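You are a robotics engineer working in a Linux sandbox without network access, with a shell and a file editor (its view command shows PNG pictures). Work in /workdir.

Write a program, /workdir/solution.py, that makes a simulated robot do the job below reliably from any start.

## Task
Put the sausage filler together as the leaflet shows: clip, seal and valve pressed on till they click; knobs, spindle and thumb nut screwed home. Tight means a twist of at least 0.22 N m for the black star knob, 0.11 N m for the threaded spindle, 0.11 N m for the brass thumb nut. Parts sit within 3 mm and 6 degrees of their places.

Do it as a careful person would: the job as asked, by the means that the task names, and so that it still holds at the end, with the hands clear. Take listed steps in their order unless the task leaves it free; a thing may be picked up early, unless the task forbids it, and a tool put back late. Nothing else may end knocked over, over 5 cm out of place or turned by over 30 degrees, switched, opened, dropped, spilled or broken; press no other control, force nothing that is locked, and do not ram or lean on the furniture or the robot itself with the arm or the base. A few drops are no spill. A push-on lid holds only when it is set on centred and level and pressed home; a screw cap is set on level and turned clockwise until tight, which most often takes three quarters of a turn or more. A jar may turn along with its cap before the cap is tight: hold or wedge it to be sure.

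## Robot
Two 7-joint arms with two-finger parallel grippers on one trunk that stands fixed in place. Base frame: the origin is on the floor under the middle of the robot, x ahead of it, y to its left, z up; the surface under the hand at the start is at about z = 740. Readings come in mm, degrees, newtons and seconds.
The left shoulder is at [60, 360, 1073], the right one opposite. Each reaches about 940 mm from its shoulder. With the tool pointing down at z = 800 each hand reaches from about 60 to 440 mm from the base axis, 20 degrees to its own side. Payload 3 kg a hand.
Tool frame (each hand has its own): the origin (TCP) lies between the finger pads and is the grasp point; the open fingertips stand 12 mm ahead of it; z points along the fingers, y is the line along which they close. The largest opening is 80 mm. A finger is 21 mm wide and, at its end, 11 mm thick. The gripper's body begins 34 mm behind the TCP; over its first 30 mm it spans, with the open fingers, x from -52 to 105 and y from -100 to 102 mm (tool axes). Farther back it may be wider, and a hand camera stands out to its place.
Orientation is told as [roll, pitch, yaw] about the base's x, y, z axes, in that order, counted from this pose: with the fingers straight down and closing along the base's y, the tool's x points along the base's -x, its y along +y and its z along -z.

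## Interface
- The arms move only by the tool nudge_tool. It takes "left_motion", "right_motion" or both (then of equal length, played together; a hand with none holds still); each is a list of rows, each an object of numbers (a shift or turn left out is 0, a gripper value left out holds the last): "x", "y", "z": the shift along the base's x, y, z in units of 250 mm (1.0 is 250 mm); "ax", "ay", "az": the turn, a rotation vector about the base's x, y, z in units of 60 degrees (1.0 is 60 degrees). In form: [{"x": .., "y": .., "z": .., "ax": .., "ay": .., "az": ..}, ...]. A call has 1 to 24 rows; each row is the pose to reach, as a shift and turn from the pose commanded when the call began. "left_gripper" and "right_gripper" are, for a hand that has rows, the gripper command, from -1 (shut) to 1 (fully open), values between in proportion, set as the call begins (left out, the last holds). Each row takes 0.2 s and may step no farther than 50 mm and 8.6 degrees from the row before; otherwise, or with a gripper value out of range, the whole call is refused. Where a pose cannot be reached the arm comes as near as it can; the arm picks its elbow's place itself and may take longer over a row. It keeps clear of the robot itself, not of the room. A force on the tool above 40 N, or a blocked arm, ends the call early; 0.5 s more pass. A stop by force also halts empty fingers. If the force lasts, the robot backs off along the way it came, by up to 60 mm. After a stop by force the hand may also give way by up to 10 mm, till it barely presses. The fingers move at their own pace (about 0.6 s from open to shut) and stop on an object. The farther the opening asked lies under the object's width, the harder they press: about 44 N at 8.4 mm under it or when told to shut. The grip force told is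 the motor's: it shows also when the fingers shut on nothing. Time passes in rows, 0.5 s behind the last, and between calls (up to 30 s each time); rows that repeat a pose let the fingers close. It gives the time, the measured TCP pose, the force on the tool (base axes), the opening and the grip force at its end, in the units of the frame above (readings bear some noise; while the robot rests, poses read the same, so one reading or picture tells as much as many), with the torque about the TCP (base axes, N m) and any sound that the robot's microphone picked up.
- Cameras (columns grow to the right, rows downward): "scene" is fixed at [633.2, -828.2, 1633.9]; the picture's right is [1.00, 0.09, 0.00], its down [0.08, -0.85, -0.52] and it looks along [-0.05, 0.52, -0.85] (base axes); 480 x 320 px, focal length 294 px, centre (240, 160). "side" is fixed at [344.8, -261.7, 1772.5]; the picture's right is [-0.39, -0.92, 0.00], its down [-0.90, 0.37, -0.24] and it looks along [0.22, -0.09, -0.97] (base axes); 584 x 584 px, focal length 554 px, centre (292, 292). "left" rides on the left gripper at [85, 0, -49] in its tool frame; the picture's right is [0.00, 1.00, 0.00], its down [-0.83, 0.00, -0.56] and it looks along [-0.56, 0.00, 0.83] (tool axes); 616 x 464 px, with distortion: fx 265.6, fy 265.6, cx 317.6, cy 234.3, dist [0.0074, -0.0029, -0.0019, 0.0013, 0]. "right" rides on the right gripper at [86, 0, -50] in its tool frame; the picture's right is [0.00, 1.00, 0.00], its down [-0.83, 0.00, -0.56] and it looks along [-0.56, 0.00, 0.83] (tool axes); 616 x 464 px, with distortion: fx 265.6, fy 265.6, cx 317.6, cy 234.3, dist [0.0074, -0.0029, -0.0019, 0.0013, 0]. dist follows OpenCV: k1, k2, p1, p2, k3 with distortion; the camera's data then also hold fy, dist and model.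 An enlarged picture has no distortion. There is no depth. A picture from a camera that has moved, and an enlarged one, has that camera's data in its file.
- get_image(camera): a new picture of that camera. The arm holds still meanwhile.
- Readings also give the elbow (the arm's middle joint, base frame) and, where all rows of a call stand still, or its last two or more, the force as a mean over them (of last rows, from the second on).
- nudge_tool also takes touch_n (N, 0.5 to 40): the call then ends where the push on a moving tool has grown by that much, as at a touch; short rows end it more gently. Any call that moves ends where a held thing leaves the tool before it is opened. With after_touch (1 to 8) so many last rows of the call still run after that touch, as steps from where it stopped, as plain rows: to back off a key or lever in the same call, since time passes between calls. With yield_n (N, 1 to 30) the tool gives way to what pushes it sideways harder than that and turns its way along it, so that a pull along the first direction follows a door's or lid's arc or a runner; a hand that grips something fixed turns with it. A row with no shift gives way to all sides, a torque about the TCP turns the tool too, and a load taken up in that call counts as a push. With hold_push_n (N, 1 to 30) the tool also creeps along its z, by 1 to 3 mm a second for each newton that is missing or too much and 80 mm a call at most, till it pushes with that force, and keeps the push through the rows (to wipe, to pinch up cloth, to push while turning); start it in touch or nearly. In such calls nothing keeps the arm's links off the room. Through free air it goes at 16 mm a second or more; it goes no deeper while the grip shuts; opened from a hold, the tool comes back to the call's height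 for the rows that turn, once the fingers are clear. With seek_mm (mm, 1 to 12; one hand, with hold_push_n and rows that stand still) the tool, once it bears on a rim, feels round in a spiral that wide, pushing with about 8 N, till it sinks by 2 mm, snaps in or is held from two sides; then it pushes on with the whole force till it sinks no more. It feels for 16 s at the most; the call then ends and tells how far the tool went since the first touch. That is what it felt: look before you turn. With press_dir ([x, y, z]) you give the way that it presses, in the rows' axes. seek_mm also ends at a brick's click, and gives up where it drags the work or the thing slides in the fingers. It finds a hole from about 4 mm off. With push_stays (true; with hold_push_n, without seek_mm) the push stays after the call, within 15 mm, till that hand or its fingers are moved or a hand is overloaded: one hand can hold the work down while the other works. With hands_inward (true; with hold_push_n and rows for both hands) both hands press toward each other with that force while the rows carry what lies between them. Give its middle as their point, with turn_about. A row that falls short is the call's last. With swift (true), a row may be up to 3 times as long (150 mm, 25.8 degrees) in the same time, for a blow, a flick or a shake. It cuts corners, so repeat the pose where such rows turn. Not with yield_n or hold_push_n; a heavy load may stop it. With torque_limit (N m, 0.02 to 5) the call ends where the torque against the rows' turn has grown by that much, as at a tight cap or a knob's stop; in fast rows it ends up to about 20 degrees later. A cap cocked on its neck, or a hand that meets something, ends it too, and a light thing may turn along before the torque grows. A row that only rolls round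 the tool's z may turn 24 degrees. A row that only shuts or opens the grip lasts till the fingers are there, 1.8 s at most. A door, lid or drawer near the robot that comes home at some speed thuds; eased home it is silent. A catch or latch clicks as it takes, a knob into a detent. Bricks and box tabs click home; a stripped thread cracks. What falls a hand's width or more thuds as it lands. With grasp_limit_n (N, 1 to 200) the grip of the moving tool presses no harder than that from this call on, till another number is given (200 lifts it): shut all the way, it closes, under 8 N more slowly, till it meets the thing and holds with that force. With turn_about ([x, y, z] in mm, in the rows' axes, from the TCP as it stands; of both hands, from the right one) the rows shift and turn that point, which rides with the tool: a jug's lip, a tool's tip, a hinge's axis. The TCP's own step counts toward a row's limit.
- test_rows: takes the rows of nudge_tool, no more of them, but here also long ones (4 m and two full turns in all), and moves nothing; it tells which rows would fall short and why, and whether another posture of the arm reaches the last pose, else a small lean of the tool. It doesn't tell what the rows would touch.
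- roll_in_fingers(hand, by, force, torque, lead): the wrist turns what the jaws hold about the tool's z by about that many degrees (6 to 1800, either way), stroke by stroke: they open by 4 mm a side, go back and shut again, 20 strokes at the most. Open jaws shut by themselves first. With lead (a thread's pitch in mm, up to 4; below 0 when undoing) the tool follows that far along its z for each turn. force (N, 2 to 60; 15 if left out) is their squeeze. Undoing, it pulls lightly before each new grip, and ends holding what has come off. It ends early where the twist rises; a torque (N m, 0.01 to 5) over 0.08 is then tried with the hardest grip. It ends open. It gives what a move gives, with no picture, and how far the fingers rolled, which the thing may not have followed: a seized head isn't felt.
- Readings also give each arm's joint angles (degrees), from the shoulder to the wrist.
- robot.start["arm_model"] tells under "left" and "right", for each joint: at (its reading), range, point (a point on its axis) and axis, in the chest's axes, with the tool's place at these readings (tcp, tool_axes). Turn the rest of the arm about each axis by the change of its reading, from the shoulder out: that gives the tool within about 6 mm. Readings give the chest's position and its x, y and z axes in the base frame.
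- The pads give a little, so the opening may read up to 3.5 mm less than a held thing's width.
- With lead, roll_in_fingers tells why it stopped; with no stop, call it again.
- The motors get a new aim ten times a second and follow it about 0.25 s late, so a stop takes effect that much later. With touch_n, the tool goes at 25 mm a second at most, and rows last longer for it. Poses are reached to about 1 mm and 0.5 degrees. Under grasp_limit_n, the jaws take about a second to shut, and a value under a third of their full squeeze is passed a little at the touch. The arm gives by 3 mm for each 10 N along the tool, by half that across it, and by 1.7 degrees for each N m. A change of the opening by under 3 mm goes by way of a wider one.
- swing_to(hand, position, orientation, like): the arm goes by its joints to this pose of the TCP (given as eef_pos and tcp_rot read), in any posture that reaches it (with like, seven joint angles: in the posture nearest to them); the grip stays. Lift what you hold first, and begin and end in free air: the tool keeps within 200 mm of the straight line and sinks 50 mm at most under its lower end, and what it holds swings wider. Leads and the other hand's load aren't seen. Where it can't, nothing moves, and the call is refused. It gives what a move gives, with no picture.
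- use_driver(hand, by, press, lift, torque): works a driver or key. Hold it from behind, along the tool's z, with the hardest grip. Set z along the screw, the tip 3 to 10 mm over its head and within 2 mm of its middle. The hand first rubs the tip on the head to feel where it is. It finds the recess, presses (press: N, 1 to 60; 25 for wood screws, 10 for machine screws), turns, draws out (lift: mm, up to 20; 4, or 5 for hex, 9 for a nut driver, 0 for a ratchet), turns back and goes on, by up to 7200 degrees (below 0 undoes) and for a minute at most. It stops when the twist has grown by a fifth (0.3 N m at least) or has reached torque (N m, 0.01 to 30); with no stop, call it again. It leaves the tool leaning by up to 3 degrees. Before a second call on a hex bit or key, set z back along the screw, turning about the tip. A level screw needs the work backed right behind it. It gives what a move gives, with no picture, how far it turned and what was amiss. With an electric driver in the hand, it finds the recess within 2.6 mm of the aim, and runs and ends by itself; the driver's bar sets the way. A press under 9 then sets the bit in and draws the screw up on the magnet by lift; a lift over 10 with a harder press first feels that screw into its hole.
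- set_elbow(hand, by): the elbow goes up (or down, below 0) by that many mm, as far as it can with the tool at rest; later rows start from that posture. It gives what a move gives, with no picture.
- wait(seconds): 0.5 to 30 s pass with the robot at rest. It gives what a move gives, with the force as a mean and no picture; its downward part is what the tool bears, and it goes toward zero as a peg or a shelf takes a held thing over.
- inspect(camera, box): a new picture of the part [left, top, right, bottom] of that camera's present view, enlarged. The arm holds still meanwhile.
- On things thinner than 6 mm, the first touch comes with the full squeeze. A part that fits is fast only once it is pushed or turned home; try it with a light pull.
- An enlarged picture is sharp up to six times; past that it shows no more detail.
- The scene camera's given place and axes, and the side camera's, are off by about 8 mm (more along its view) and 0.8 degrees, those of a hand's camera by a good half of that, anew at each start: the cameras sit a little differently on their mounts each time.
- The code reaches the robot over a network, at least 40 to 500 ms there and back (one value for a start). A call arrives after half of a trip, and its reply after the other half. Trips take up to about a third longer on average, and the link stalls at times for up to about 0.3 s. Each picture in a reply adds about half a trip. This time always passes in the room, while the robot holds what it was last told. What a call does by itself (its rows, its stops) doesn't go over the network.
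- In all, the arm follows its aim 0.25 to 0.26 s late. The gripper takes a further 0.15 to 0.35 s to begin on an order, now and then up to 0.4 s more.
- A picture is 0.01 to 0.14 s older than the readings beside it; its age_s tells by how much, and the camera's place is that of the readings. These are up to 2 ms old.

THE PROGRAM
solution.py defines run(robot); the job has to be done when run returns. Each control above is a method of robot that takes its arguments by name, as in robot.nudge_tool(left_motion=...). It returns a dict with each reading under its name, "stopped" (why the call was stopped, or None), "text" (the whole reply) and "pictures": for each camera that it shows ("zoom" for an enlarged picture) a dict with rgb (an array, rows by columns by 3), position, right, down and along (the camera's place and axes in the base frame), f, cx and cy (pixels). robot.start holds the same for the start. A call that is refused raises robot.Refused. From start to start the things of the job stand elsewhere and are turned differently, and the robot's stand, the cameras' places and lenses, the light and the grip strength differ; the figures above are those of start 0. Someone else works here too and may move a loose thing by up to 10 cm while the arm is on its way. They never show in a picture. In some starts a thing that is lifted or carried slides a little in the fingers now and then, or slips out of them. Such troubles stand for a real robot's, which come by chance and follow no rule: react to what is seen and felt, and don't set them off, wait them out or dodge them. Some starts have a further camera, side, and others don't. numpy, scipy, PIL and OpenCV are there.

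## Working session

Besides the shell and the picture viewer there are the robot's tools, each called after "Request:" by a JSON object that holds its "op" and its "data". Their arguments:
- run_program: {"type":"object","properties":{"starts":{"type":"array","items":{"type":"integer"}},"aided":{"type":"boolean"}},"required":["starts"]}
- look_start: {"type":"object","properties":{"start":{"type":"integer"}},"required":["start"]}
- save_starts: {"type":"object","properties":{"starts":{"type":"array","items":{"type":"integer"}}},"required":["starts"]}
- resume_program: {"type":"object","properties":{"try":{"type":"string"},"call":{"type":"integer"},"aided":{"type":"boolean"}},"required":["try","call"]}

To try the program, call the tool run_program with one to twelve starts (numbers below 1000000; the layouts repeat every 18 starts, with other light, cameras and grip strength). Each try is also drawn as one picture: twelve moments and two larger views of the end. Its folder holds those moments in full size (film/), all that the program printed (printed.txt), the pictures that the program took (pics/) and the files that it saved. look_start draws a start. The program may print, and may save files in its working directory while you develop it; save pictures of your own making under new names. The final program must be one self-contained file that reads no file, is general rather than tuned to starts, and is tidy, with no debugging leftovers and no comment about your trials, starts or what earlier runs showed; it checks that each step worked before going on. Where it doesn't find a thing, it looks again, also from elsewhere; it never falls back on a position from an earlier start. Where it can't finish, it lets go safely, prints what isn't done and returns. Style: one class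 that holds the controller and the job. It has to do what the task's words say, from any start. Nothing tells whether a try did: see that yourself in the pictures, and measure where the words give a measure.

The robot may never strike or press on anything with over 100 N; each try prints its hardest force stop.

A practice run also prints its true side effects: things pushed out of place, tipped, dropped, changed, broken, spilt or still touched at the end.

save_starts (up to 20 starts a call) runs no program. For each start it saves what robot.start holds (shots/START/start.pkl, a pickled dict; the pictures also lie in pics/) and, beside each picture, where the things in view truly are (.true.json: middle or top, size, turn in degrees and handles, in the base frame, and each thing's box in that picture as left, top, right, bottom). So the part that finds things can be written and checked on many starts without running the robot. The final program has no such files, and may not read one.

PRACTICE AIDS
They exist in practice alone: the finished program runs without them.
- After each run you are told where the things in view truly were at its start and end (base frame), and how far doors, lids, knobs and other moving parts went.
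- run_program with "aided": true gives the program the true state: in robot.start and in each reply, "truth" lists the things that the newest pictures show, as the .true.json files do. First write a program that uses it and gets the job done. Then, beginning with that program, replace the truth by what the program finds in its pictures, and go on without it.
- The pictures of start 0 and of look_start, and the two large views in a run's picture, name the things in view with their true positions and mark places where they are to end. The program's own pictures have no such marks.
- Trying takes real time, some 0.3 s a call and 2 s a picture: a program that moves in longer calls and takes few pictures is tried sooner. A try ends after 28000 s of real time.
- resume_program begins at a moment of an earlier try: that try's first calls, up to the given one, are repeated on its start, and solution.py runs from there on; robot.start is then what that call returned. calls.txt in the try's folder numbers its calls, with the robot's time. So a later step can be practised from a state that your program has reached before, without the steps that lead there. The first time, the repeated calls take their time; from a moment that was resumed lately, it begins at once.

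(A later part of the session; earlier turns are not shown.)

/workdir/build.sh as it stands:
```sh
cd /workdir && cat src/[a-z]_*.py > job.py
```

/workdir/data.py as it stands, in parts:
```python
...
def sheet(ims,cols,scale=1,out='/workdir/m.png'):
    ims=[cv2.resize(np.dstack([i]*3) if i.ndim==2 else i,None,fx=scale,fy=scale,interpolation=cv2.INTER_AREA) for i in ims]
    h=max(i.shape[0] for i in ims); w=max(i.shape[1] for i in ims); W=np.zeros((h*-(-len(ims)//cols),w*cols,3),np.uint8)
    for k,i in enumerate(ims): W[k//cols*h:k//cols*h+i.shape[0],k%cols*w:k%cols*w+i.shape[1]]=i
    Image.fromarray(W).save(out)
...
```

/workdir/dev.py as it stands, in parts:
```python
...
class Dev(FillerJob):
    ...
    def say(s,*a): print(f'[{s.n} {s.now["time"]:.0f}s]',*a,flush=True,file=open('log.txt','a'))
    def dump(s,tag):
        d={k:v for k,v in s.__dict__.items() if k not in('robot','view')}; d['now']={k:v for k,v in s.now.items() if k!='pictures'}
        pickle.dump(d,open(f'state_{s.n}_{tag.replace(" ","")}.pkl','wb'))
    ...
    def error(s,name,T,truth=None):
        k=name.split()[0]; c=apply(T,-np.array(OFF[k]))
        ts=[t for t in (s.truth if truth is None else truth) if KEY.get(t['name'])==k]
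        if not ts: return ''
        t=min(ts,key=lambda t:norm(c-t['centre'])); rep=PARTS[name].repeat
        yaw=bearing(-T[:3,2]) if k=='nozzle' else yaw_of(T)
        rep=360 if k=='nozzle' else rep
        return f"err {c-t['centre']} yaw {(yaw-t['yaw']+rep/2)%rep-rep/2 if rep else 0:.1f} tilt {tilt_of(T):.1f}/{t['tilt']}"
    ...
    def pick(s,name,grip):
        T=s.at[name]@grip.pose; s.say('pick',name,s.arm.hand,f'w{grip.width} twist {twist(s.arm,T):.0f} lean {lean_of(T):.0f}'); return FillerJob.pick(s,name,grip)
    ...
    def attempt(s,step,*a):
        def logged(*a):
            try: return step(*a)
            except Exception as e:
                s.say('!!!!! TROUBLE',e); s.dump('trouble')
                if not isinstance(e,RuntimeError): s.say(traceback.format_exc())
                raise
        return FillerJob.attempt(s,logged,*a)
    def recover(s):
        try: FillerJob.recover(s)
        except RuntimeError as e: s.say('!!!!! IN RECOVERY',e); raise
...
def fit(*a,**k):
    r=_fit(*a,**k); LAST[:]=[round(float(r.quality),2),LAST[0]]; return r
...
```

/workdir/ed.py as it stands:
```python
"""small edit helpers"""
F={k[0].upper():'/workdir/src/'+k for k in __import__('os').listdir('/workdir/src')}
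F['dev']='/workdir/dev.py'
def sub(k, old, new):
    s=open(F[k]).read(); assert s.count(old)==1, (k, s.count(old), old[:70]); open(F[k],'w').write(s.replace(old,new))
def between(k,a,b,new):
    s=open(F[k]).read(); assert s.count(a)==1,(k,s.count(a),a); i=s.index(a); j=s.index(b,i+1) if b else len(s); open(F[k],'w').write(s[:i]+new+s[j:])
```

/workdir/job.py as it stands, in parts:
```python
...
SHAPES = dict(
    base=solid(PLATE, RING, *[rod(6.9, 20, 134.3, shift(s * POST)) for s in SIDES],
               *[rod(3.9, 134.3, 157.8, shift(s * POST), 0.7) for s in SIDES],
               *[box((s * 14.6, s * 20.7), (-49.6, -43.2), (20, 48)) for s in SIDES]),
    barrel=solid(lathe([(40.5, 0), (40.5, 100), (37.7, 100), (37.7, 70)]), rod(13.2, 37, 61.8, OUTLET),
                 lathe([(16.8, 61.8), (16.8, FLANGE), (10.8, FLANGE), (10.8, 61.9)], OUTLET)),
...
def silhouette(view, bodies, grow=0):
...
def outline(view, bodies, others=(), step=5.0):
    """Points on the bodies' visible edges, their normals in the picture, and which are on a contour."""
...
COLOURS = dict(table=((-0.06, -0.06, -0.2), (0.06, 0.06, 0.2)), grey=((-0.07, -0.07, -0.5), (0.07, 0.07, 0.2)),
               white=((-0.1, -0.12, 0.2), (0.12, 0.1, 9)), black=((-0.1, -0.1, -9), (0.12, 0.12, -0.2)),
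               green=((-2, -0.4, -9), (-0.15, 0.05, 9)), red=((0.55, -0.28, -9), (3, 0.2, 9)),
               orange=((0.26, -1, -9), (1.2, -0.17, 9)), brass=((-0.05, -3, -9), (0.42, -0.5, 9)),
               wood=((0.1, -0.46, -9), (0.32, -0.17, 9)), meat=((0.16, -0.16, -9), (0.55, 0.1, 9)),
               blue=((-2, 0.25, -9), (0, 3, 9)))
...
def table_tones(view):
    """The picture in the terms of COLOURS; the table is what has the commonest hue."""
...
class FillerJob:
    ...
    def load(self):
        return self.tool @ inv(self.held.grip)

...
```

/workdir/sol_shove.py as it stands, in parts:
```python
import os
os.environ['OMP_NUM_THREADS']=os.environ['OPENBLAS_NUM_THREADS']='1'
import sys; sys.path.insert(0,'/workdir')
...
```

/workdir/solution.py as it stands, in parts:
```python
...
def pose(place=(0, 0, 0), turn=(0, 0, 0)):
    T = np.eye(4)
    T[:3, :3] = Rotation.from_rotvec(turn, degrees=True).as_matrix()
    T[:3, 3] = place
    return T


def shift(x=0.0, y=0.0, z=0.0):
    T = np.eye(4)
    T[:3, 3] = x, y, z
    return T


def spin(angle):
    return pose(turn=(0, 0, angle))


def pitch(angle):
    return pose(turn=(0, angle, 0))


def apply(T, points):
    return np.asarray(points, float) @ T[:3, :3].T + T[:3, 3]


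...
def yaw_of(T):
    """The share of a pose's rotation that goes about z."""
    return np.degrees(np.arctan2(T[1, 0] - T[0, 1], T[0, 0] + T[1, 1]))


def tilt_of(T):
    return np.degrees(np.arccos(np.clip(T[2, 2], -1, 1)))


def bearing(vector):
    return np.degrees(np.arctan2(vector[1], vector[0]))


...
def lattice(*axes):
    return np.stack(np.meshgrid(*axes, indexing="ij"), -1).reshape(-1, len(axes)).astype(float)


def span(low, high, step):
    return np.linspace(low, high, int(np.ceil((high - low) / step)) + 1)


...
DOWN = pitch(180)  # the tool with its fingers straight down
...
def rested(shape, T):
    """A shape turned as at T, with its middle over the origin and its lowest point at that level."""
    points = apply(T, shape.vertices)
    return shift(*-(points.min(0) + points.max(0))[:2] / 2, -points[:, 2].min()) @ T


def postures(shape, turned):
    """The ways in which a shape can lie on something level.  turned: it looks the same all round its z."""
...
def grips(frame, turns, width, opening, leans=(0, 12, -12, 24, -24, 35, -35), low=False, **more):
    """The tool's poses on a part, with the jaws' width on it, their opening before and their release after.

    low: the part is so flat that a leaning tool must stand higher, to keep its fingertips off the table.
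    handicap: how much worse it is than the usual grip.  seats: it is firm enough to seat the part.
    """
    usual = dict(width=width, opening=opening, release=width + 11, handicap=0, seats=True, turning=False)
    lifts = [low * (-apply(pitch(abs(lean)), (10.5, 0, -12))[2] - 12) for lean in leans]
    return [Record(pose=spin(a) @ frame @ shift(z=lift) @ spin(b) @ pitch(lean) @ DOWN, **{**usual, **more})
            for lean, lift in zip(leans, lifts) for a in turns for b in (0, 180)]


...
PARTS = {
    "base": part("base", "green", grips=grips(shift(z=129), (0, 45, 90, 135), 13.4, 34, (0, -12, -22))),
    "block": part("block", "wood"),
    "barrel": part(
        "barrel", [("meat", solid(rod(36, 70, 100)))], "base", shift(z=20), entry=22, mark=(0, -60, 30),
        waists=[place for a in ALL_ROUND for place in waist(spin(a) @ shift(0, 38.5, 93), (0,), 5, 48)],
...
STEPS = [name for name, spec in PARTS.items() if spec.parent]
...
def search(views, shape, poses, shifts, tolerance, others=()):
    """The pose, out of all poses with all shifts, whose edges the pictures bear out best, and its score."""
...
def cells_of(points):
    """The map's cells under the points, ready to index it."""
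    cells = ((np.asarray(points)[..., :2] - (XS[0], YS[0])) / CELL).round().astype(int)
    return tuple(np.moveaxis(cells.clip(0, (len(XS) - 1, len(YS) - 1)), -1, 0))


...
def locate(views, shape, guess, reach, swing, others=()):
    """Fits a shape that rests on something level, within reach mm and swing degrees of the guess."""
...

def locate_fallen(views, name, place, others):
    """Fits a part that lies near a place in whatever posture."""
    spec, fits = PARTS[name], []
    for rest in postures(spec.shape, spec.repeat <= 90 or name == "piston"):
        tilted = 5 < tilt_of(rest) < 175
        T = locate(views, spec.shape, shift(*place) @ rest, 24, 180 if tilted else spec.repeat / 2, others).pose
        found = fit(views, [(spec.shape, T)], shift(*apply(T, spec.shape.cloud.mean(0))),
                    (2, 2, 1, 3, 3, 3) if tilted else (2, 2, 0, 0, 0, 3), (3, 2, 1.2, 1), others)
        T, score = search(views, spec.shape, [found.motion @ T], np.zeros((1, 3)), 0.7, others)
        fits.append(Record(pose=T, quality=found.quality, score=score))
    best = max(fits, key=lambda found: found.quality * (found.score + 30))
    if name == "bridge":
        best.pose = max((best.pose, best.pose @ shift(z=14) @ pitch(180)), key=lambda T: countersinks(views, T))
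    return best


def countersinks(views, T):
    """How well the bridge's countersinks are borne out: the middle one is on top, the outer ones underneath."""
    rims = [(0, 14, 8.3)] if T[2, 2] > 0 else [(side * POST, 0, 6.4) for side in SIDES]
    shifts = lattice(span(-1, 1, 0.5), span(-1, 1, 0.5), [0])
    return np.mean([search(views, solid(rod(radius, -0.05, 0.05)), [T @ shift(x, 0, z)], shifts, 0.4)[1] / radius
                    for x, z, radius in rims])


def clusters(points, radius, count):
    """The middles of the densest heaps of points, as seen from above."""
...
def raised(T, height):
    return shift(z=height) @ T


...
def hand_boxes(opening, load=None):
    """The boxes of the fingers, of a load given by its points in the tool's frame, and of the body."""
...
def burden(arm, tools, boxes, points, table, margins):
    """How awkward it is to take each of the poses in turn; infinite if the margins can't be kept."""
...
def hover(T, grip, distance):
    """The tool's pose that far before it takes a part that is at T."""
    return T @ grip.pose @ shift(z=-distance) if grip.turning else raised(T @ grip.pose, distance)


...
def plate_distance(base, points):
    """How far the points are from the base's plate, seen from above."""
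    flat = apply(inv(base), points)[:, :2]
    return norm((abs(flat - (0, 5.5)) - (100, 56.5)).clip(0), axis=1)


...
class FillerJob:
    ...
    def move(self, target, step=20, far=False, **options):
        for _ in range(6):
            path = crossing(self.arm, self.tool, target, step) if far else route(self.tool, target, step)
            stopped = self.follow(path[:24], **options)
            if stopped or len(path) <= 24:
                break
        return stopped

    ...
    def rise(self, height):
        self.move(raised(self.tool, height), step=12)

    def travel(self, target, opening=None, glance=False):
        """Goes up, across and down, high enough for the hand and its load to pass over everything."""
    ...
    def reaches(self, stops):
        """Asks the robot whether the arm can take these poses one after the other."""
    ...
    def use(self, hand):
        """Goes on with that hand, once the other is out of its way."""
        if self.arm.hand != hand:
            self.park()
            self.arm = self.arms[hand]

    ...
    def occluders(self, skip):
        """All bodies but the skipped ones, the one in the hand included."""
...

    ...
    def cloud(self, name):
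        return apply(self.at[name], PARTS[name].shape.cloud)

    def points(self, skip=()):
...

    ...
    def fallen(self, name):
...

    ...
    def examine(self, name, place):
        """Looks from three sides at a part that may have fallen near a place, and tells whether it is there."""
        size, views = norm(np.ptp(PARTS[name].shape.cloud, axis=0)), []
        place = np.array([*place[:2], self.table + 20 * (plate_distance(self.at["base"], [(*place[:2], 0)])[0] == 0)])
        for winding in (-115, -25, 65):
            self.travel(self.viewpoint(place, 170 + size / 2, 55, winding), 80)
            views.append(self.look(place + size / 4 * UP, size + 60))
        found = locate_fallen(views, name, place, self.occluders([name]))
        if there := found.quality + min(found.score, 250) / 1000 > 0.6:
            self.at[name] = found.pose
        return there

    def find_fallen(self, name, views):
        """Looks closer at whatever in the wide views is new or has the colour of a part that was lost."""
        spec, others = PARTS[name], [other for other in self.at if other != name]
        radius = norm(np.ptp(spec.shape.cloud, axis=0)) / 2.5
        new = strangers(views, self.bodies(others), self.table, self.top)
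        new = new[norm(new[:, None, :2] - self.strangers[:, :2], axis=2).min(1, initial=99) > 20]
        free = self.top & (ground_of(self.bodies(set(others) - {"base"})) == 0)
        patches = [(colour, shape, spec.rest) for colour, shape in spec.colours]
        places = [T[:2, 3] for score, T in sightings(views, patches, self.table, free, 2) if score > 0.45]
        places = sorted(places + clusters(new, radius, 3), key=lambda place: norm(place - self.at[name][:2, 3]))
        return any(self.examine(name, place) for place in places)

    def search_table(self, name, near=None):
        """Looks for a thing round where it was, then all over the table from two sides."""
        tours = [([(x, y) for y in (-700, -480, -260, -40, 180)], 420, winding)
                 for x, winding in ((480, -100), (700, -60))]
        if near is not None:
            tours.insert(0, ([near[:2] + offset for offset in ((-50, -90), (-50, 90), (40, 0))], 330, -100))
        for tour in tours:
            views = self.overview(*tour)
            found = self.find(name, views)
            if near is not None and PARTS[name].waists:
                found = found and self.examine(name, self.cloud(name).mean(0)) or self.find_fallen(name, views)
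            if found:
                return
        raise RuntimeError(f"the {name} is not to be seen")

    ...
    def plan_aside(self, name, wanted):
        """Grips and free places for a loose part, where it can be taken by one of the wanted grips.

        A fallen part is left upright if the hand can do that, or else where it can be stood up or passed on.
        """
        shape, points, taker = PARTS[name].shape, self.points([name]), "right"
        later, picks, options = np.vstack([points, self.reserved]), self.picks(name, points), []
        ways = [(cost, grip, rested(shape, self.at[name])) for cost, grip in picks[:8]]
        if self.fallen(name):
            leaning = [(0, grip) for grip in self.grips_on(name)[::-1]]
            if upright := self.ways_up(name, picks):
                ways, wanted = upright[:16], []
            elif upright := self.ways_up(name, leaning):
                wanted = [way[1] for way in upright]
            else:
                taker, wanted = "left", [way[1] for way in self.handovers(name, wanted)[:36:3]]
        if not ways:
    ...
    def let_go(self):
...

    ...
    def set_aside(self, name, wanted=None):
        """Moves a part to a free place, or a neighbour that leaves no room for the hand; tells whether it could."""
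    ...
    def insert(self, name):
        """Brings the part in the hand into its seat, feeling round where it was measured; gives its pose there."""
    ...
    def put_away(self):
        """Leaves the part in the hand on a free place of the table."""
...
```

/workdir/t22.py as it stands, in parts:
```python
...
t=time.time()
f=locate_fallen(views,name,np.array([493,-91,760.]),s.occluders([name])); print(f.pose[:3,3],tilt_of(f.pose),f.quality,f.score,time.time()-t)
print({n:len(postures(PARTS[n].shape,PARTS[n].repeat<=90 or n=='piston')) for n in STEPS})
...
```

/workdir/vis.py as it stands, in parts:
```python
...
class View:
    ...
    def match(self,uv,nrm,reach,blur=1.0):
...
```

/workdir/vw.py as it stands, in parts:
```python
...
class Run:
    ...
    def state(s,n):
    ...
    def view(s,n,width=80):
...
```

```bash
cd /workdir; cat > e7.py <<'EOF'
from ed import *
between('E','def locate_fallen(','def countersinks(','''def locate_fallen(views, name, place, table, others):
    """Fits a part that lies near a place in whatever posture, on the level or propped up by something."""
    spec, shape = PARTS[name], PARTS[name].shape

    def judged(T, slack, reaches):
        found = fit(views, [(shape, T)], shift(*apply(T, shape.cloud.mean(0))), slack, reaches, others)
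        T, score = search(views, shape, [found.motion @ T], np.zeros((1, 3)), 0.7, others)
        return Record(pose=T, quality=found.quality, score=score, merit=found.quality * (score + 30))

    def level(rest):
        tilted = 5 < tilt_of(rest) < 175
        T = locate(views, shape, shift(*place) @ rest, 24, 180 if tilted else spec.repeat / 2, others).pose
        return judged(T, (2, 2, 1, 3, 3, 3) if tilted else (2, 2, 0, 0, 0, 3), (3, 2, 1.2, 1))

    def propped(T):
        turns = [pose(turn=apply(spin(way), (tilt, 0, 0))) for way, tilt in lattice(range(0, 360, 45), (10, 22, 36))]
        poses = [shift(*apply(T, shape.cloud.mean(0))[:2], table) @ rested(shape, turn @ T) for turn in turns]
        T, _ = search(views, shape, poses, lattice(span(-18, 18, 3), span(-18, 18, 3), span(0, 20, 4)), 3, others)
        return judged(T, (4, 4, 4, 8, 8, 8), (7, 5, 4, 3, 2, 2, 1.2, 1))

    fits = [level(rest) for rest in postures(shape, spec.repeat <= 90 or name == "piston")]
    fits.sort(key=lambda found: -found.merit)
    best = fits[0]
    if best.quality < 0.9:
        other = max((propped(found.pose) for found in fits[:5]), key=lambda found: found.merit)
        best = other if other.merit > 1.15 * best.merit else best
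    if name == "bridge":
        best.pose = max((best.pose, best.pose @ shift(z=14) @ pitch(180)), key=lambda T: countersinks(views, T))
    if name == "seal" and tilt_of(best.pose) > 90:
        best.pose = best.pose @ shift(z=9) @ pitch(180)
    if name == "nozzle":
        best.pose = best.pose @ spin(bearing(-best.pose[2, :3]))
    return best


''')
sub('G','found = locate_fallen(views, name, place, self.occluders([name]))','found = locate_fallen(views, name, place, self.table, self.occluders([name]))')
sub('G','''        places = sorted(places + clusters(new, radius, 3), key=lambda place: norm(place - self.at[name][:2, 3]))
        return any(self.examine(name, place) for place in places)''','''        last = self.cloud(name).mean(0)[:2]
        places = sorted(places + clusters(new, radius, 3), key=lambda place: norm(place - last))
        return any(self.examine(name, place) for place in places)''')
sub('G','if near is not None and PARTS[name].waists:','if near is not None and name in STEPS:')
sub('C','''    return [Record(pose=spin(a) @ frame @ shift(z=lift) @ spin(b) @ pitch(lean) @ DOWN, **{**usual, **more})
''','''    return [Record(pose=spin(a) @ frame @ shift(z=lift) @ spin(b) @ pitch(lean) @ DOWN, up=(spin(a) @ frame)[:3, 2],
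                   **{**usual, **more})
''')
sub('F','''    return T @ grip.pose @ shift(z=-distance) if grip.turning else raised(T @ grip.pose, distance)''',
'''    return T @ shift(*distance * (-grip.pose[:3, 2] if grip.turning else grip.up)) @ grip.pose''')
sub('H','''        ways = [(cost, grip, rested(shape, self.at[name])) for cost, grip in picks[:8]]
''','''        rest = self.at[name] if self.fallen(name) else PARTS[name].rest
        ways = [(cost, grip, rested(shape, spin(yaw_of(self.at[name] @ inv(rest))) @ rest)) for cost, grip in picks[:8]]
''')
EOF
python e7.py; sh build.sh
cat > sol_prop.py <<'EOF'
import os
os.environ['OMP_NUM_THREADS']=os.environ['OPENBLAS_NUM_THREADS']='1'
import sys; sys.path.insert(0,'/workdir')
from dev import *
class Prop(Dev):
    """practice: leaves parts half on the base's plate on purpose, to rehearse finding and taking them"""
    def examine(s,name,place):
        n=s.n; r=Dev.examine(s,name,place)
        pickle.dump(dict(name=name,place=place,first=n,last=s.n,truth=s.truth,at=s.at,table=s.table,there=r),open(f'ex_{s.n}.pkl','wb'))
        return r
    def prop(s,name,rng):
        s.use('right'); pts=s.points([name]); shape=PARTS[name].shape
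        picks=s.picks(name,pts)
        if not picks or s.fallen(name): return False
        grip=picks[0][1]; base=s.at['base']
        for _ in range(300):
            k=rng.integers(4); u=rng.uniform(-1,1)
            e,n=[((100,5+56*u),(1,0)),((-100,5+56*u),(-1,0)),((100*u,62),(0,1)),((100*u,-51),(0,-1))][k]
            R=rested(shape,spin(rng.uniform(0,360))@PARTS[name].rest); P=apply(R,shape.cloud); c=P.mean(0)
            ext=-((P-c)[:,:2]@n).min()
            d=ext*rng.uniform(0.15,0.75)
            T=base@shift(e[0]+n[0]*d-c[0],e[1]+n[1]*d-c[1],23)@R
            Q=apply(T,shape.cloud)
            if KDTree(pts[pts[:,2]>762]).query(Q)[0].min()<4: continue
            if KDTree(s.points([name,'base'])[:,:2]).query(Q[:,:2])[0].min()<25: continue
            if not s.top[cells_of(Q+40*base[:3,:2]@n)].all(): continue
            if np.isfinite(burden(s.arm,[T@grip.pose,raised(T@grip.pose,50)],hand_boxes(grip.release),pts,s.table,(2,4))) and s.reaches([s.at[name]@grip.pose,raised(T@grip.pose,60),T@grip.pose]): break
        else: return False
        s.pick(name,grip); s.travel(raised(T@s.held.grip,25)); s.move(T@s.held.grip,step=4,touch_n=5); s.let_go(); s.rise(60); s.lost.add(name)
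        return True
    def run(s):
        s.arm=s.arms['left']; s.attempt(s.use,'right'); s.attempt(s.survey)
        rng=np.random.default_rng(int(abs(s.at['base'][0,3]*100)))
        for name in ['seal','nozzle','bridge','crank','piston','clip','knob 1','nut']:
            s.say('===== prop',name); s.tries=1
            try:
                if not s.prop(name,rng): s.say('no way to prop'); continue
                s.recover(); s.say('FOUND',name,s.at[name][:3,3],s.error(name,s.at[name])); s.dump('found')
                def clear():
                    for _ in range(3):
                        if plate_distance(s.at['base'],s.cloud(name)).min()>3 and s.cloud(name)[:,2].min()<745: return
                        if not s.set_aside(name): raise RuntimeError('no way to set it aside')
                for s.tries in (1,2,3):
                    try:
                        if s.tries>1: s.recover()
                        clear(); s.say('CLEARED',name); break
                    except RuntimeError as e: s.say('!!!!! TROUBLE',e); s.dump('trouble')
            except RuntimeError as e: s.say('!!!!! TROUBLE',e); s.dump('trouble')
            if s.held: s.put_away()
            s.lost.clear()
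def run(robot):
    j=Prop(robot)
    try: j.run()
    except Exception: traceback.print_exc(file=sys.stdout); j.dump('fail')
    j.say('real',time.time()-j.t0,'cpu',time.process_time())
EOF
sed -i 's/f=locate_fallen(views,name,np.array(\[493,-91,760.\]),/f=locate_fallen(views,name,np.array([493,-91,760.]),740,/' t22.py; python t22.py | tail -4; cp sol_prop.py solution.py
```

```text
[495.3 -92.2 755.2] 22.151402013183233 0.8019667615047645 812.0460386639893 9.913281440734863
{'barrel': 12, 'nozzle': 3, 'clip': 6, 'piston': 3, 'seal': 3, 'valve': 3, 'bridge': 4, 'knob 1': 4, 'knob 2': 4, 'spindle': 3, 'crank': 5, 'nut': 4}
[0, 180, 90]
[97, 0, 180]
```

Request:
{"op": "run_program", "data": {"starts": [20,22], "aided": true}}

```text
start 20: the program ran to its end; ended at 1114 s after 455 calls; force stops 0; side effects: fl knob1 is still touched; picture: runs/043_start20/film.png
truly, at the start (base frame, mm): green filler base middle [768.0, -214.0, 819.0], turned 6.0 degrees; filled steel barrel middle [547.0, 134.0, 790.0], turned 124.0 degrees; white nozzle middle [509.0, -75.0, 754.0], turned 60.0 degrees; white piston middle [788.0, 48.0, 760.0], turned 144.0 degrees; green bridge bar middle [615.0, -445.0, 747.0], turned -104.0 degrees; crank middle [512.0, -293.0, 762.0], turned -104.0 degrees; red nozzle clip middle [600.0, -208.0, 764.0], turned -31.0 degrees; orange seal ring middle [618.0, -38.0, 744.0], turned -31.0 degrees; blue air valve middle [816.0, -390.0, 781.0], turned -100.0 degrees; black star knob middle [641.0, -592.0, 753.0], turned 145.0 degrees; black star knob middle [709.0, -394.0, 753.0], turned 158.0 degrees; threaded spindle middle [867.0, -399.0, 803.0], turned -100.0 degrees; brass thumb nut middle [810.0, -496.0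, 751.0], turned -141.0 degrees; three-armed crown middle [553.0, 285.0, 749.0], turned -90.0 degrees
truly, at the end (base frame, mm): green filler base middle [768.0, -214.0, 819.0], turned 6.0 degrees; filled steel barrel middle [547.0, 134.0, 790.0], turned 124.0 degrees; white nozzle middle [576.0, -77.0, 754.0], turned 147.0 degrees; white piston middle [550.0, -302.0, 760.0], turned -131.0 degrees; green bridge bar middle [615.0, -445.0, 747.0], turned -104.0 degrees; crank middle [660.0, -109.0, 751.0], turned 7.0 degrees; red nozzle clip middle [704.0, -329.0, 749.0], turned -20.0 degrees; orange seal ring middle [740.0, -66.0, 744.0], turned 99.0 degrees; blue air valve middle [816.0, -390.0, 781.0], turned -100.0 degrees; black star knob middle [641.0, -592.0, 753.0], turned 145.0 degrees; black star knob middle [756.0, -139.0, 754.0], turned 43.0 degrees; threaded spindle middle [867.0, -399.0, 803.0], turned -100.0 degrees; brass thumb nut middle [785.0, -142.0, 751.0], turned 9.0 degrees; sausage filler leaflet middle [1003.0, -93.0, 873.0], turned -95.0 degrees; spindle block middle [846.0, -395.0, 757.0], turned -100.0 degrees

start 22: the program ran to its end; ended at 537 s after 202 calls; force stops 0; side effects: none; picture: runs/043_start22/film.png
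truly, at the start (base frame, mm): green filler base middle [655.0, -136.0, 819.0], turned -92.0 degrees; filled steel barrel middle [626.0, 86.0, 790.0], turned -161.0 degrees; white nozzle middle [480.0, -177.0, 754.0], turned 98.0 degrees; white piston middle [357.0, 84.0, 760.0], turned -1.0 degrees; green bridge bar middle [378.0, -417.0, 747.0], turned -114.0 degrees; crank middle [598.0, -563.0, 762.0], turned -27.0 degrees; red nozzle clip middle [719.0, -334.0, 764.0], turned 108.0 degrees; orange seal ring middle [460.0, 133.0, 744.0], turned 25.0 degrees; blue air valve middle [522.0, -314.0, 781.0], turned -108.0 degrees; black star knob middle [426.0, -73.0, 753.0], turned -1.0 degrees; black star knob middle [518.0, -53.0, 753.0], turned -99.0 degrees; threaded spindle middle [571.0, -331.0, 803.0], turned -108.0 degrees; brass thumb nut middle [405.0, -256.0, 751.0], turned -111.0 degrees; black crown knob middle [498.0, 315.0, 753.0], turned -90.0 degrees; three-armed crown middle [403.0, 285.0, 749.0], turned -90.0 degrees; spindle block middle [551.0, -324.0, 757.0], turned -108.0 degrees
truly, at the end (base frame, mm): green filler base middle [655.0, -136.0, 819.0], turned -92.0 degrees; filled steel barrel middle [626.0, 86.0, 790.0], turned -161.0 degrees; white nozzle middle [553.0, -213.0, 760.0], turned 7.0 degrees; white piston middle [357.0, 84.0, 760.0], turned -1.0 degrees; green bridge bar middle [378.0, -417.0, 747.0], turned -114.0 degrees; crank middle [527.0, -500.0, 762.0], turned 22.0 degrees; red nozzle clip middle [719.0, -334.0, 764.0], turned 108.0 degrees; orange seal ring middle [701.0, -476.0, 744.0], turned -132.0 degrees; blue air valve middle [522.0, -314.0, 781.0], turned -108.0 degrees; black star knob middle [426.0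, -73.0, 753.0], turned -1.0 degrees; black star knob middle [518.0, -53.0, 753.0], turned -99.0 degrees; threaded spindle middle [571.0, -331.0, 803.0], turned -108.0 degrees; brass thumb nut middle [405.0, -256.0, 751.0], turned -111.0 degrees; spindle block middle [551.0, -324.0, 757.0], turned -108.0 degrees; carrot round middle [395.0, 724.0, 761.0], turned -53.0 degrees; squash round middle [395.0, 649.0, 761.0], turned -90.0 degrees
```

```bash
cd /workdir; for d in runs/043*; do echo $d; cat $d/printed.txt | tail -12; grep -E "=====|examine|FOUND|CLEARED|TROUBLE|pick|SHOVE|shoved|no way|Trace" $d/log.txt | sed -E 's/^\[([0-9]+) [0-9]+s\]/\1/; s/\[ +/[/g; s/ +/ /g' | cut -c1-150; done
```

```text
runs/043_start20
34 ===== prop seal
35 pick seal right w72.6 twist 90 lean 0
68 #3 examine seal [708.5 -148.1 754.4] q0.53 err [-0.7 -0.4 0.6] yaw 0.0 tilt 21.3/22 [710. -146.7 744.5] True
68 FOUND seal [708.5 -148.1 754.4] err [-0.7 -0.4 0.6] yaw 0.0 tilt 21.3/22
69 pick seal right w72.6 twist 66 lean 21
73 !!!!! TROUBLE the seal is not where it was
93 #5 examine seal [740. -66. 740.] q0.34 err [0. 0. 0.5] yaw 0.0 tilt 0.0/0 [741. -66. 744.5] True
93 CLEARED seal
93 ===== prop nozzle
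94 pick nozzle right w19.3 twist -18 lean 5
133 #8 examine nozzle [719.7 -293.4 766.8] q0.39 err [0.2 -0.2 1.5] yaw 74.6 tilt 102.7/103 [731.6 -306.7 754.6] True
133 FOUND nozzle [719.7 -293.4 766.8] err [0.2 -0.2 1.5] yaw 74.6 tilt 102.7/103
134 pick nozzle right w19.3 twist -89 lean 25
155 CLEARED nozzle
155 ===== prop bridge
155 no way to prop
155 ===== prop crank
156 pick crank right w23.4 twist 19 lean 0
194 #15 examine crank [580.1 153.4 760.2] q0.29 err [-117.8 267.4 1. ] yaw -165.5 tilt 105.1/90 [574.5 127.9 755.5] True
194 FOUND crank [580.1 153.4 760.2] err [-117.8 267.4 1. ] yaw -165.5 tilt 105.1/90
194 CLEARED crank
194 ===== prop piston
195 pick piston right w20.6 twist -49 lean 24
231 #18 examine piston [659.4 -279.9 754.8] q0.47 err [-0.5 0.3 1.1] yaw -2.6 tilt 23.6/24 [657.2 -279.8 750.3] True
231 FOUND piston [659.4 -279.9 754.8] err [-0.5 0.3 1.1] yaw -2.6 tilt 23.6/24
232 pick piston right w20.6 twist 27 lean 24
252 CLEARED piston
252 ===== prop clip
253 pick clip right w17.5 twist -90 lean 0
291 #25 examine clip [712.6 -305.5 750. ] q0.42 err [0.1 1. 0.7] yaw 0.3 tilt 90.7/90 [699.5 -321. 765.3] True
291 FOUND clip [712.6 -305.5 750. ] err [0.1 1. 0.7] yaw 0.3 tilt 90.7/90
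291 CLEARED clip
291 ===== prop knob 1
292 pick knob 1 right w33.7 twist -94 lean 0
334 #28 examine knob 1 [749.5 -148.5 763. ] q0.40 err [-6.5 -10.5 22. ] yaw -0.9 tilt 0.0/54 [690. -115.] False
346 #29 examine knob 1 [749.5 -148.5 763. ] q0.38 err [-6.5 -10.5 22. ] yaw -0.9 tilt 0.0/54 [629.5 -128.9] False
356 #30 examine knob 1 [1131.9 -30.6 776.2] q0.55 err [374.7 117.8 14.4] yaw 28.5 tilt 126.7/54 [1115.4 -51.8] True
356 FOUND knob 1 [1131.9 -30.6 776.2] err [374.7 117.8 14.4] yaw 28.5 tilt 126.7/54
356 SHOVE knob 1 right [1131.9 -30.6 776.2]
356 shoved False [1131.9 -30.6 776.2] 126.68239651385908
356 SHOVE knob 1 left [1131.9 -30.6 776.2]
356 shoved False [1131.9 -30.6 776.2] 126.68239651385908
356 !!!!! TROUBLE no way to set it aside
357 SHOVE knob 1 right [1131.9 -30.6 776.2]
357 shoved False [1131.9 -30.6 776.2] 126.68239651385908
357 SHOVE knob 1 left [1131.9 -30.6 776.2]
357 shoved False [1131.9 -30.6 776.2] 126.68239651385908
357 !!!!! TROUBLE no way to set it aside
358 SHOVE knob 1 right [1131.9 -30.6 776.2]
358 shoved False [1131.9 -30.6 776.2] 126.68239651385908
358 SHOVE knob 1 left [1131.9 -30.6 776.2]
358 shoved False [1131.9 -30.6 776.2] 126.68239651385908
358 !!!!! TROUBLE no way to set it aside
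358 ===== prop nut
359 pick nut right w24.1 twist 41 lean 0
394 #33 examine nut [784.9 -152.7 748.9] q0.68 err [-0.3 -0.1 0.7] yaw 0.0 tilt 75.2/72 [785.4 -143.2 754.3] True
394 FOUND nut [784.9 -152.7 748.9] err [-0.3 -0.1 0.7] yaw 0.0 tilt 75.2/72
395 pick nut right w24.1 twist -153 lean 9
402 !!!!! TROUBLE the fingers do not get the nut as they should
421 #35 examine nut [785.1 -152.4 748.1] q0.64 err [0. 0.1 0.3] yaw 0.0 tilt 72.9/73 [785.6 -141.5 754.3] True
422 pick nut right w24.1 twist -152 lean 1
429 !!!!! TROUBLE the fingers do not get the nut as they should
448 #37 examine nut [784.2 -151.8 748.5] q0.64 err [-1.3 0.8 0.5] yaw 0.0 tilt 74.1/73 [785.5 -141.2 754.3] True
449 pick nut right w24.1 twist 25 lean 20
455 !!!!! TROUBLE the fingers do not get the nut as they should
runs/043_start22
34 ===== prop seal
35 pick seal right w72.6 twist 114 lean 0
72 #3 examine seal [580.5 -195.9 754.5] q0.34 err [0.9 0.1 0.7] yaw 0.0 tilt 20.9/21 [580. -195.] True
72 FOUND seal [580.5 -195.9 754.5] err [0.9 0.1 0.7] yaw 0.0 tilt 20.9/21
73 pick seal right w72.6 twist -66 lean 21
95 CLEARED seal
95 ===== prop nozzle
96 pick nozzle right w19.3 twist 29 lean 5
136 #10 examine nozzle [580.2 -209.8 767.3] q0.23 err [-0.2 -0.1 0.5] yaw -0.1 tilt 103.8/104 [562.9 -211.3 754.6] True
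136 FOUND nozzle [580.2 -209.8 767.3] err [-0.2 -0.1 0.5] yaw -0.1 tilt 103.8/104
136 SHOVE nozzle right [580.2 -209.8 767.3]
136 shoved False [580.2 -209.8 767.3] 103.84499946138055
136 SHOVE nozzle left [580.2 -209.8 767.3]
136 shoved False [580.2 -209.8 767.3] 103.84499946138055
136 !!!!! TROUBLE no way to set it aside
137 SHOVE nozzle right [580.2 -209.8 767.3]
137 shoved False [580.2 -209.8 767.3] 103.84499946138055
137 SHOVE nozzle left [580.2 -209.8 767.3]
137 shoved False [580.2 -209.8 767.3] 103.84499946138055
137 !!!!! TROUBLE no way to set it aside
138 SHOVE nozzle right [580.2 -209.8 767.3]
138 shoved False [580.2 -209.8 767.3] 103.84499946138055
138 SHOVE nozzle left [580.2 -209.8 767.3]
138 shoved False [580.2 -209.8 767.3] 103.84499946138055
138 !!!!! TROUBLE no way to set it aside
138 ===== prop bridge
138 no way to prop
138 ===== prop crank
139 pick crank right w23.4 twist -52 lean 0
177 #13 examine crank [643.8 -294.4 743.3] q0.36 err [0.1 -0.5 -0.8] yaw 1.4 tilt 15.2/15 [667.2 -264. 755.5] True
177 FOUND crank [643.8 -294.4 743.3] err [0.1 -0.5 -0.8] yaw 1.4 tilt 15.2/15
178 pick crank right w18.6 twist 97 lean 24
202 CLEARED crank
202 ===== prop piston
202 no way to prop
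202 ===== prop clip
202 no way to prop
202 ===== prop knob 1
202 no way to prop
202 ===== prop nut
202 no way to prop
```

```bash
cd /workdir; cat > t23.py <<'EOF'
from vw import *
from data import sheet
r=Run('043_start20')
ns=[n for n in r.V if 170<n<=194]; print(ns)
sheet([r.view(n).rgb for n in ns][-6:],3,0.7)
EOF
python t23.py; sed -n '/===== prop crank/,/===== prop piston/p' runs/043_start20/log.txt | cut -c1-170; sed -n '/===== prop nut/,$p' runs/043_start20/log.txt | cut -c1-190 | tail -22
```

```text
[179, 181, 183, 186, 190, 194]
[155 375s] ===== prop crank
[156 375s] pick crank right w23.4 twist 19 lean 0
[161 386s]   #13 measure crank [ 519.5 -262.   740. ] q0.92 err [-0.1 -0.1  0.5] yaw 0.3 tilt 0.0/0 
[168 397s]   #14 load1 crank [ 519.4 -261.4  771.9] q0.92 err [-0.5 -0.5  0.3] yaw -0.1 tilt 0.3/0 slid [-0.3  0.3  0.1] [ 0.1 -0.1  0.4]
[175 413s] SEARCH crank
[194 453s]   #15 examine crank [580.1 153.4 760.2] q0.29 err [-117.8  267.4    1. ] yaw -165.5 tilt 105.1/90 [574.5 127.9 755.5] True
[194 453s] FOUND crank [580.1 153.4 760.2] err [-117.8  267.4    1. ] yaw -165.5 tilt 105.1/90
[194 453s] CLEARED crank
[194 453s] ===== prop piston
[363 937s]   #31 measure nut [ 810. -496.  740.] q0.93 err [-0.  0. -0.] yaw 0.0 tilt 0.0/0 
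[369 946s]   #32 load1 nut [ 809.8 -494.4  771.9] q0.98 err [ 0.9  1.6 -0.1] yaw 0.0 tilt 0.2/0 slid [-1.5  0.3 -0.1] [-0.1  0.1  0.1]
[376 965s] SEARCH nut
[394 993s]   #33 examine nut [ 784.9 -152.7  748.9] q0.68 err [-0.3 -0.1  0.7] yaw 0.0 tilt 75.2/72 [ 785.4 -143.2  754.3] True
[394 993s] FOUND nut [ 784.9 -152.7  748.9] err [-0.3 -0.1  0.7] yaw 0.0 tilt 75.2/72
[395 993s] pick nut right w24.1 twist -153 lean 9
[401 1011s]   #34 measure nut [ 788.2 -153.4  748.9] q0.89 err [ 1.5 -0.9  0.7] yaw 0.0 tilt 75.2/72 
[402 1014s]      [ 785.2 -130.6  787. ] w 43.9 F [ 0.1 -0.4  1. ] {'touch_n': 8} stopped in row 5 TOUCH
[402 1014s] !!!!! TROUBLE the fingers do not get the nut as they should
[403 1017s] SEARCH nut
[421 1045s]   #35 examine nut [ 785.1 -152.4  748.1] q0.64 err [0.  0.1 0.3] yaw 0.0 tilt 72.9/73 [ 785.6 -141.5  754.3] True
[422 1045s] pick nut right w24.1 twist -152 lean 1
[428 1062s]   #36 measure nut [ 785.6 -152.5  748.1] q0.94 err [-0.1 -0.   0.3] yaw 0.0 tilt 72.9/73 
[429 1065s]      [ 785.9 -137.3  787. ] w 43.9 F [0.2 0.  0.7] {'touch_n': 8} stopped in row 5 TOUCH
[429 1065s] !!!!! TROUBLE the fingers do not get the nut as they should
[430 1068s] SEARCH nut
[448 1096s]   #37 examine nut [ 784.2 -151.8  748.5] q0.64 err [-1.3  0.8  0.5] yaw 0.0 tilt 74.1/73 [ 785.5 -141.2  754.3] True
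[449 1096s] pick nut right w24.1 twist 25 lean 20
[454 1111s]   #38 measure nut [ 784.3 -151.4  748.5] q1.00 err [-1.3  1.1  0.5] yaw 0.0 tilt 74.1/73 
[455 1114s]      [ 783.4 -126.4  785.7] w 43.9 F [0.2 0.2 1. ] {'touch_n': 8} stopped in row 5 TOUCH
[455 1114s] !!!!! TROUBLE the fingers do not get the nut as they should
[455 1114s] real 882.8880152702332 cpu 329.822940897
```

View /workdir/m.png

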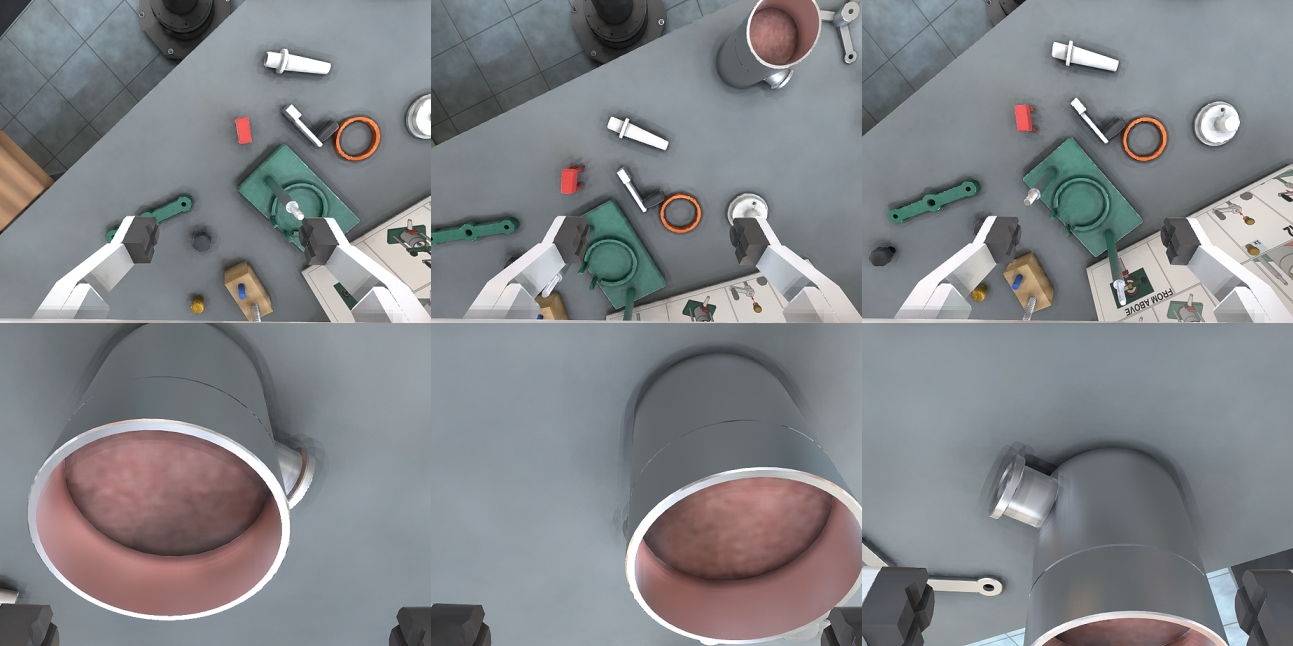

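```bash
cd /workdir; cat > t24.py <<'EOF'
import os
os.environ['OMP_NUM_THREADS']=os.environ['OPENBLAS_NUM_THREADS']='1'
from vw import *
cases=[]
for d in sorted(glob.glob('runs/03[89]*')+glob.glob('runs/04*')):
    if not os.path.exists(d+'/log.txt'): continue
    r=None
    for l in open(d+'/log.txt'):
        m=re.match(r'\[(\d+) .*examine (.*?) \[.*?\] q\S+ (?:err \[(.*?)\] yaw \S+ tilt \S+)? \[(.*?)\] (\w+)',l)
        if not m: continue
        r=r or Run(d[5:]); n=int(m[1]); ns=[k for k in r.V if k<=n][-3:]
        e=norm([float(x) for x in m[3].split()]) if m[3] else 99
        s=r.state(n); at=s.at
        if os.path.exists(f'{d}/ex_{n}.pkl'): at=pickle.load(open(f'{d}/ex_{n}.pkl','rb'))['at']
        cases.append(dict(run=d[5:],n=n,ns=ns,name=m[2],place=[float(x) for x in m[4].split()][:2],err=e,there=m[5],at=at))
pickle.dump(cases,open('cases.pkl','wb'))
from collections import Counter
print(len(cases),Counter((c['name'],c['err']<5,c['there']) for c in cases))
EOF
python t24.py
```

```text
25 Counter({('nut', np.True_, 'True'): 5, ('clip', np.True_, 'True'): 4, ('seal', np.True_, 'True'): 3, ('bridge', np.True_, 'True'): 2, ('nozzle', np.True_, 'True'): 2, ('knob 1', np.False_, 'False'): 2, ('barrel', np.True_, 'True'): 1, ('knob 2', np.True_, 'True'): 1, ('knob 1', np.True_, 'True'): 1, ('crank', np.False_, 'True'): 1, ('piston', np.True_, 'True'): 1, ('knob 1', np.False_, 'True'): 1, ('crank', np.True_, 'True'): 1})
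```

```bash
cd /workdir; cat > t25.py <<'EOF'
import os
os.environ['OMP_NUM_THREADS']=os.environ['OPENBLAS_NUM_THREADS']='1'
from vw import *
from multiprocessing import Pool
cases=pickle.load(open('cases.pkl','rb'))
def feats(views,name,T,others):
    spec=PARTS[name]; vis=[];col=[];nt=[]
    for v in views:
        tones=table_tones(v)
        a=len(outline(v,[(spec.shape,T)],others)[0]); b=len(outline(Record(**{**vars(v),'gripper':[]}),[(spec.shape,T)])[0]); vis.append((a,b))
        free=v.cache['clear']&~silhouette(v,[o for o in others if o[0] is not SHAPES['base']])
        m=silhouette(v,[(spec.shape,T)])&free
        nt.append((((cv2.inRange(tones,*COLOURS['table'])==0)&m).sum(),m.sum()))
        for c,sh in spec.colours:
            m=silhouette(v,[(sh,T)])&free
            col.append((((cv2.inRange(tones,*COLOURS[c])>0)&m).sum(),m.sum()))
    f=lambda L:sum(a for a,b in L)/max(1,sum(b for a,b in L))
    return f(vis),f(col),f(nt)
def work(job_):
    i,name,known=job_; c=cases[i]; r=Run(c['run']); views=[r.view(n) for n in c['ns']]
    others=[(PARTS[n].shape,T) for n,T in c['at'].items() if n!=name and (n!=c['name'] or known)]
    place=np.array([*c['place'],740+20*(plate_distance(c['at']['base'],[(*c['place'],0)])[0]==0)])
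    t=time.time(); f=locate_fallen(views,name,place,740,others)
    return (name==c['name'] and c['err']<5,name,c['name'],c['run'],c['n'],f.quality,f.score,*feats(views,name,f.pose,others),tilt_of(f.pose),time.time()-t)
rng=np.random.default_rng(0); jobs=[]
names=['nozzle','clip','piston','seal','valve','bridge','knob 1','spindle','crank','nut']
for i,c in enumerate(cases):
    jobs.append((i,c['name'],False))
    for n in rng.choice([n for n in names if n[:4]!=c['name'][:4]],2,replace=False): jobs.append((i,str(n),False))
with Pool(2) as p: R=p.map(work,jobs,1)
pickle.dump(R,open('feats.pkl','wb'))
for r in sorted(R,key=lambda r:(-r[0],r[1])): print('%d %-7s %-7s %-14s %4d q%.2f s%5.0f vis%.2f col%.2f nt%.2f tilt%4.0f %3.0fs'%r)
EOF
timeout 570 python t25.py
```

```text
Traceback (most recent call last):
  File "/workdir/t25.py", line 32, in <module>
    for r in sorted(R,key=lambda r:(-r[0],r[1])): print('%d %-7s %-7s %-14s %4d q%.2f s%5.0f vis%.2f col%.2f nt%.2f tilt%4.0f %3.0fs'%r)
             ~~~~~~^^^^^^^^^^^^^^^^^^^^^^^^^^^^^
  File "/workdir/t25.py", line 32, in <lambda>
    for r in sorted(R,key=lambda r:(-r[0],r[1])): print('%d %-7s %-7s %-14s %4d q%.2f s%5.0f vis%.2f col%.2f nt%.2f tilt%4.0f %3.0fs'%r)
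                                    ^^^^^
TypeError: The numpy boolean negative, the `-` operator, is not supported, use the `~` operator or the logical_not function instead.
```

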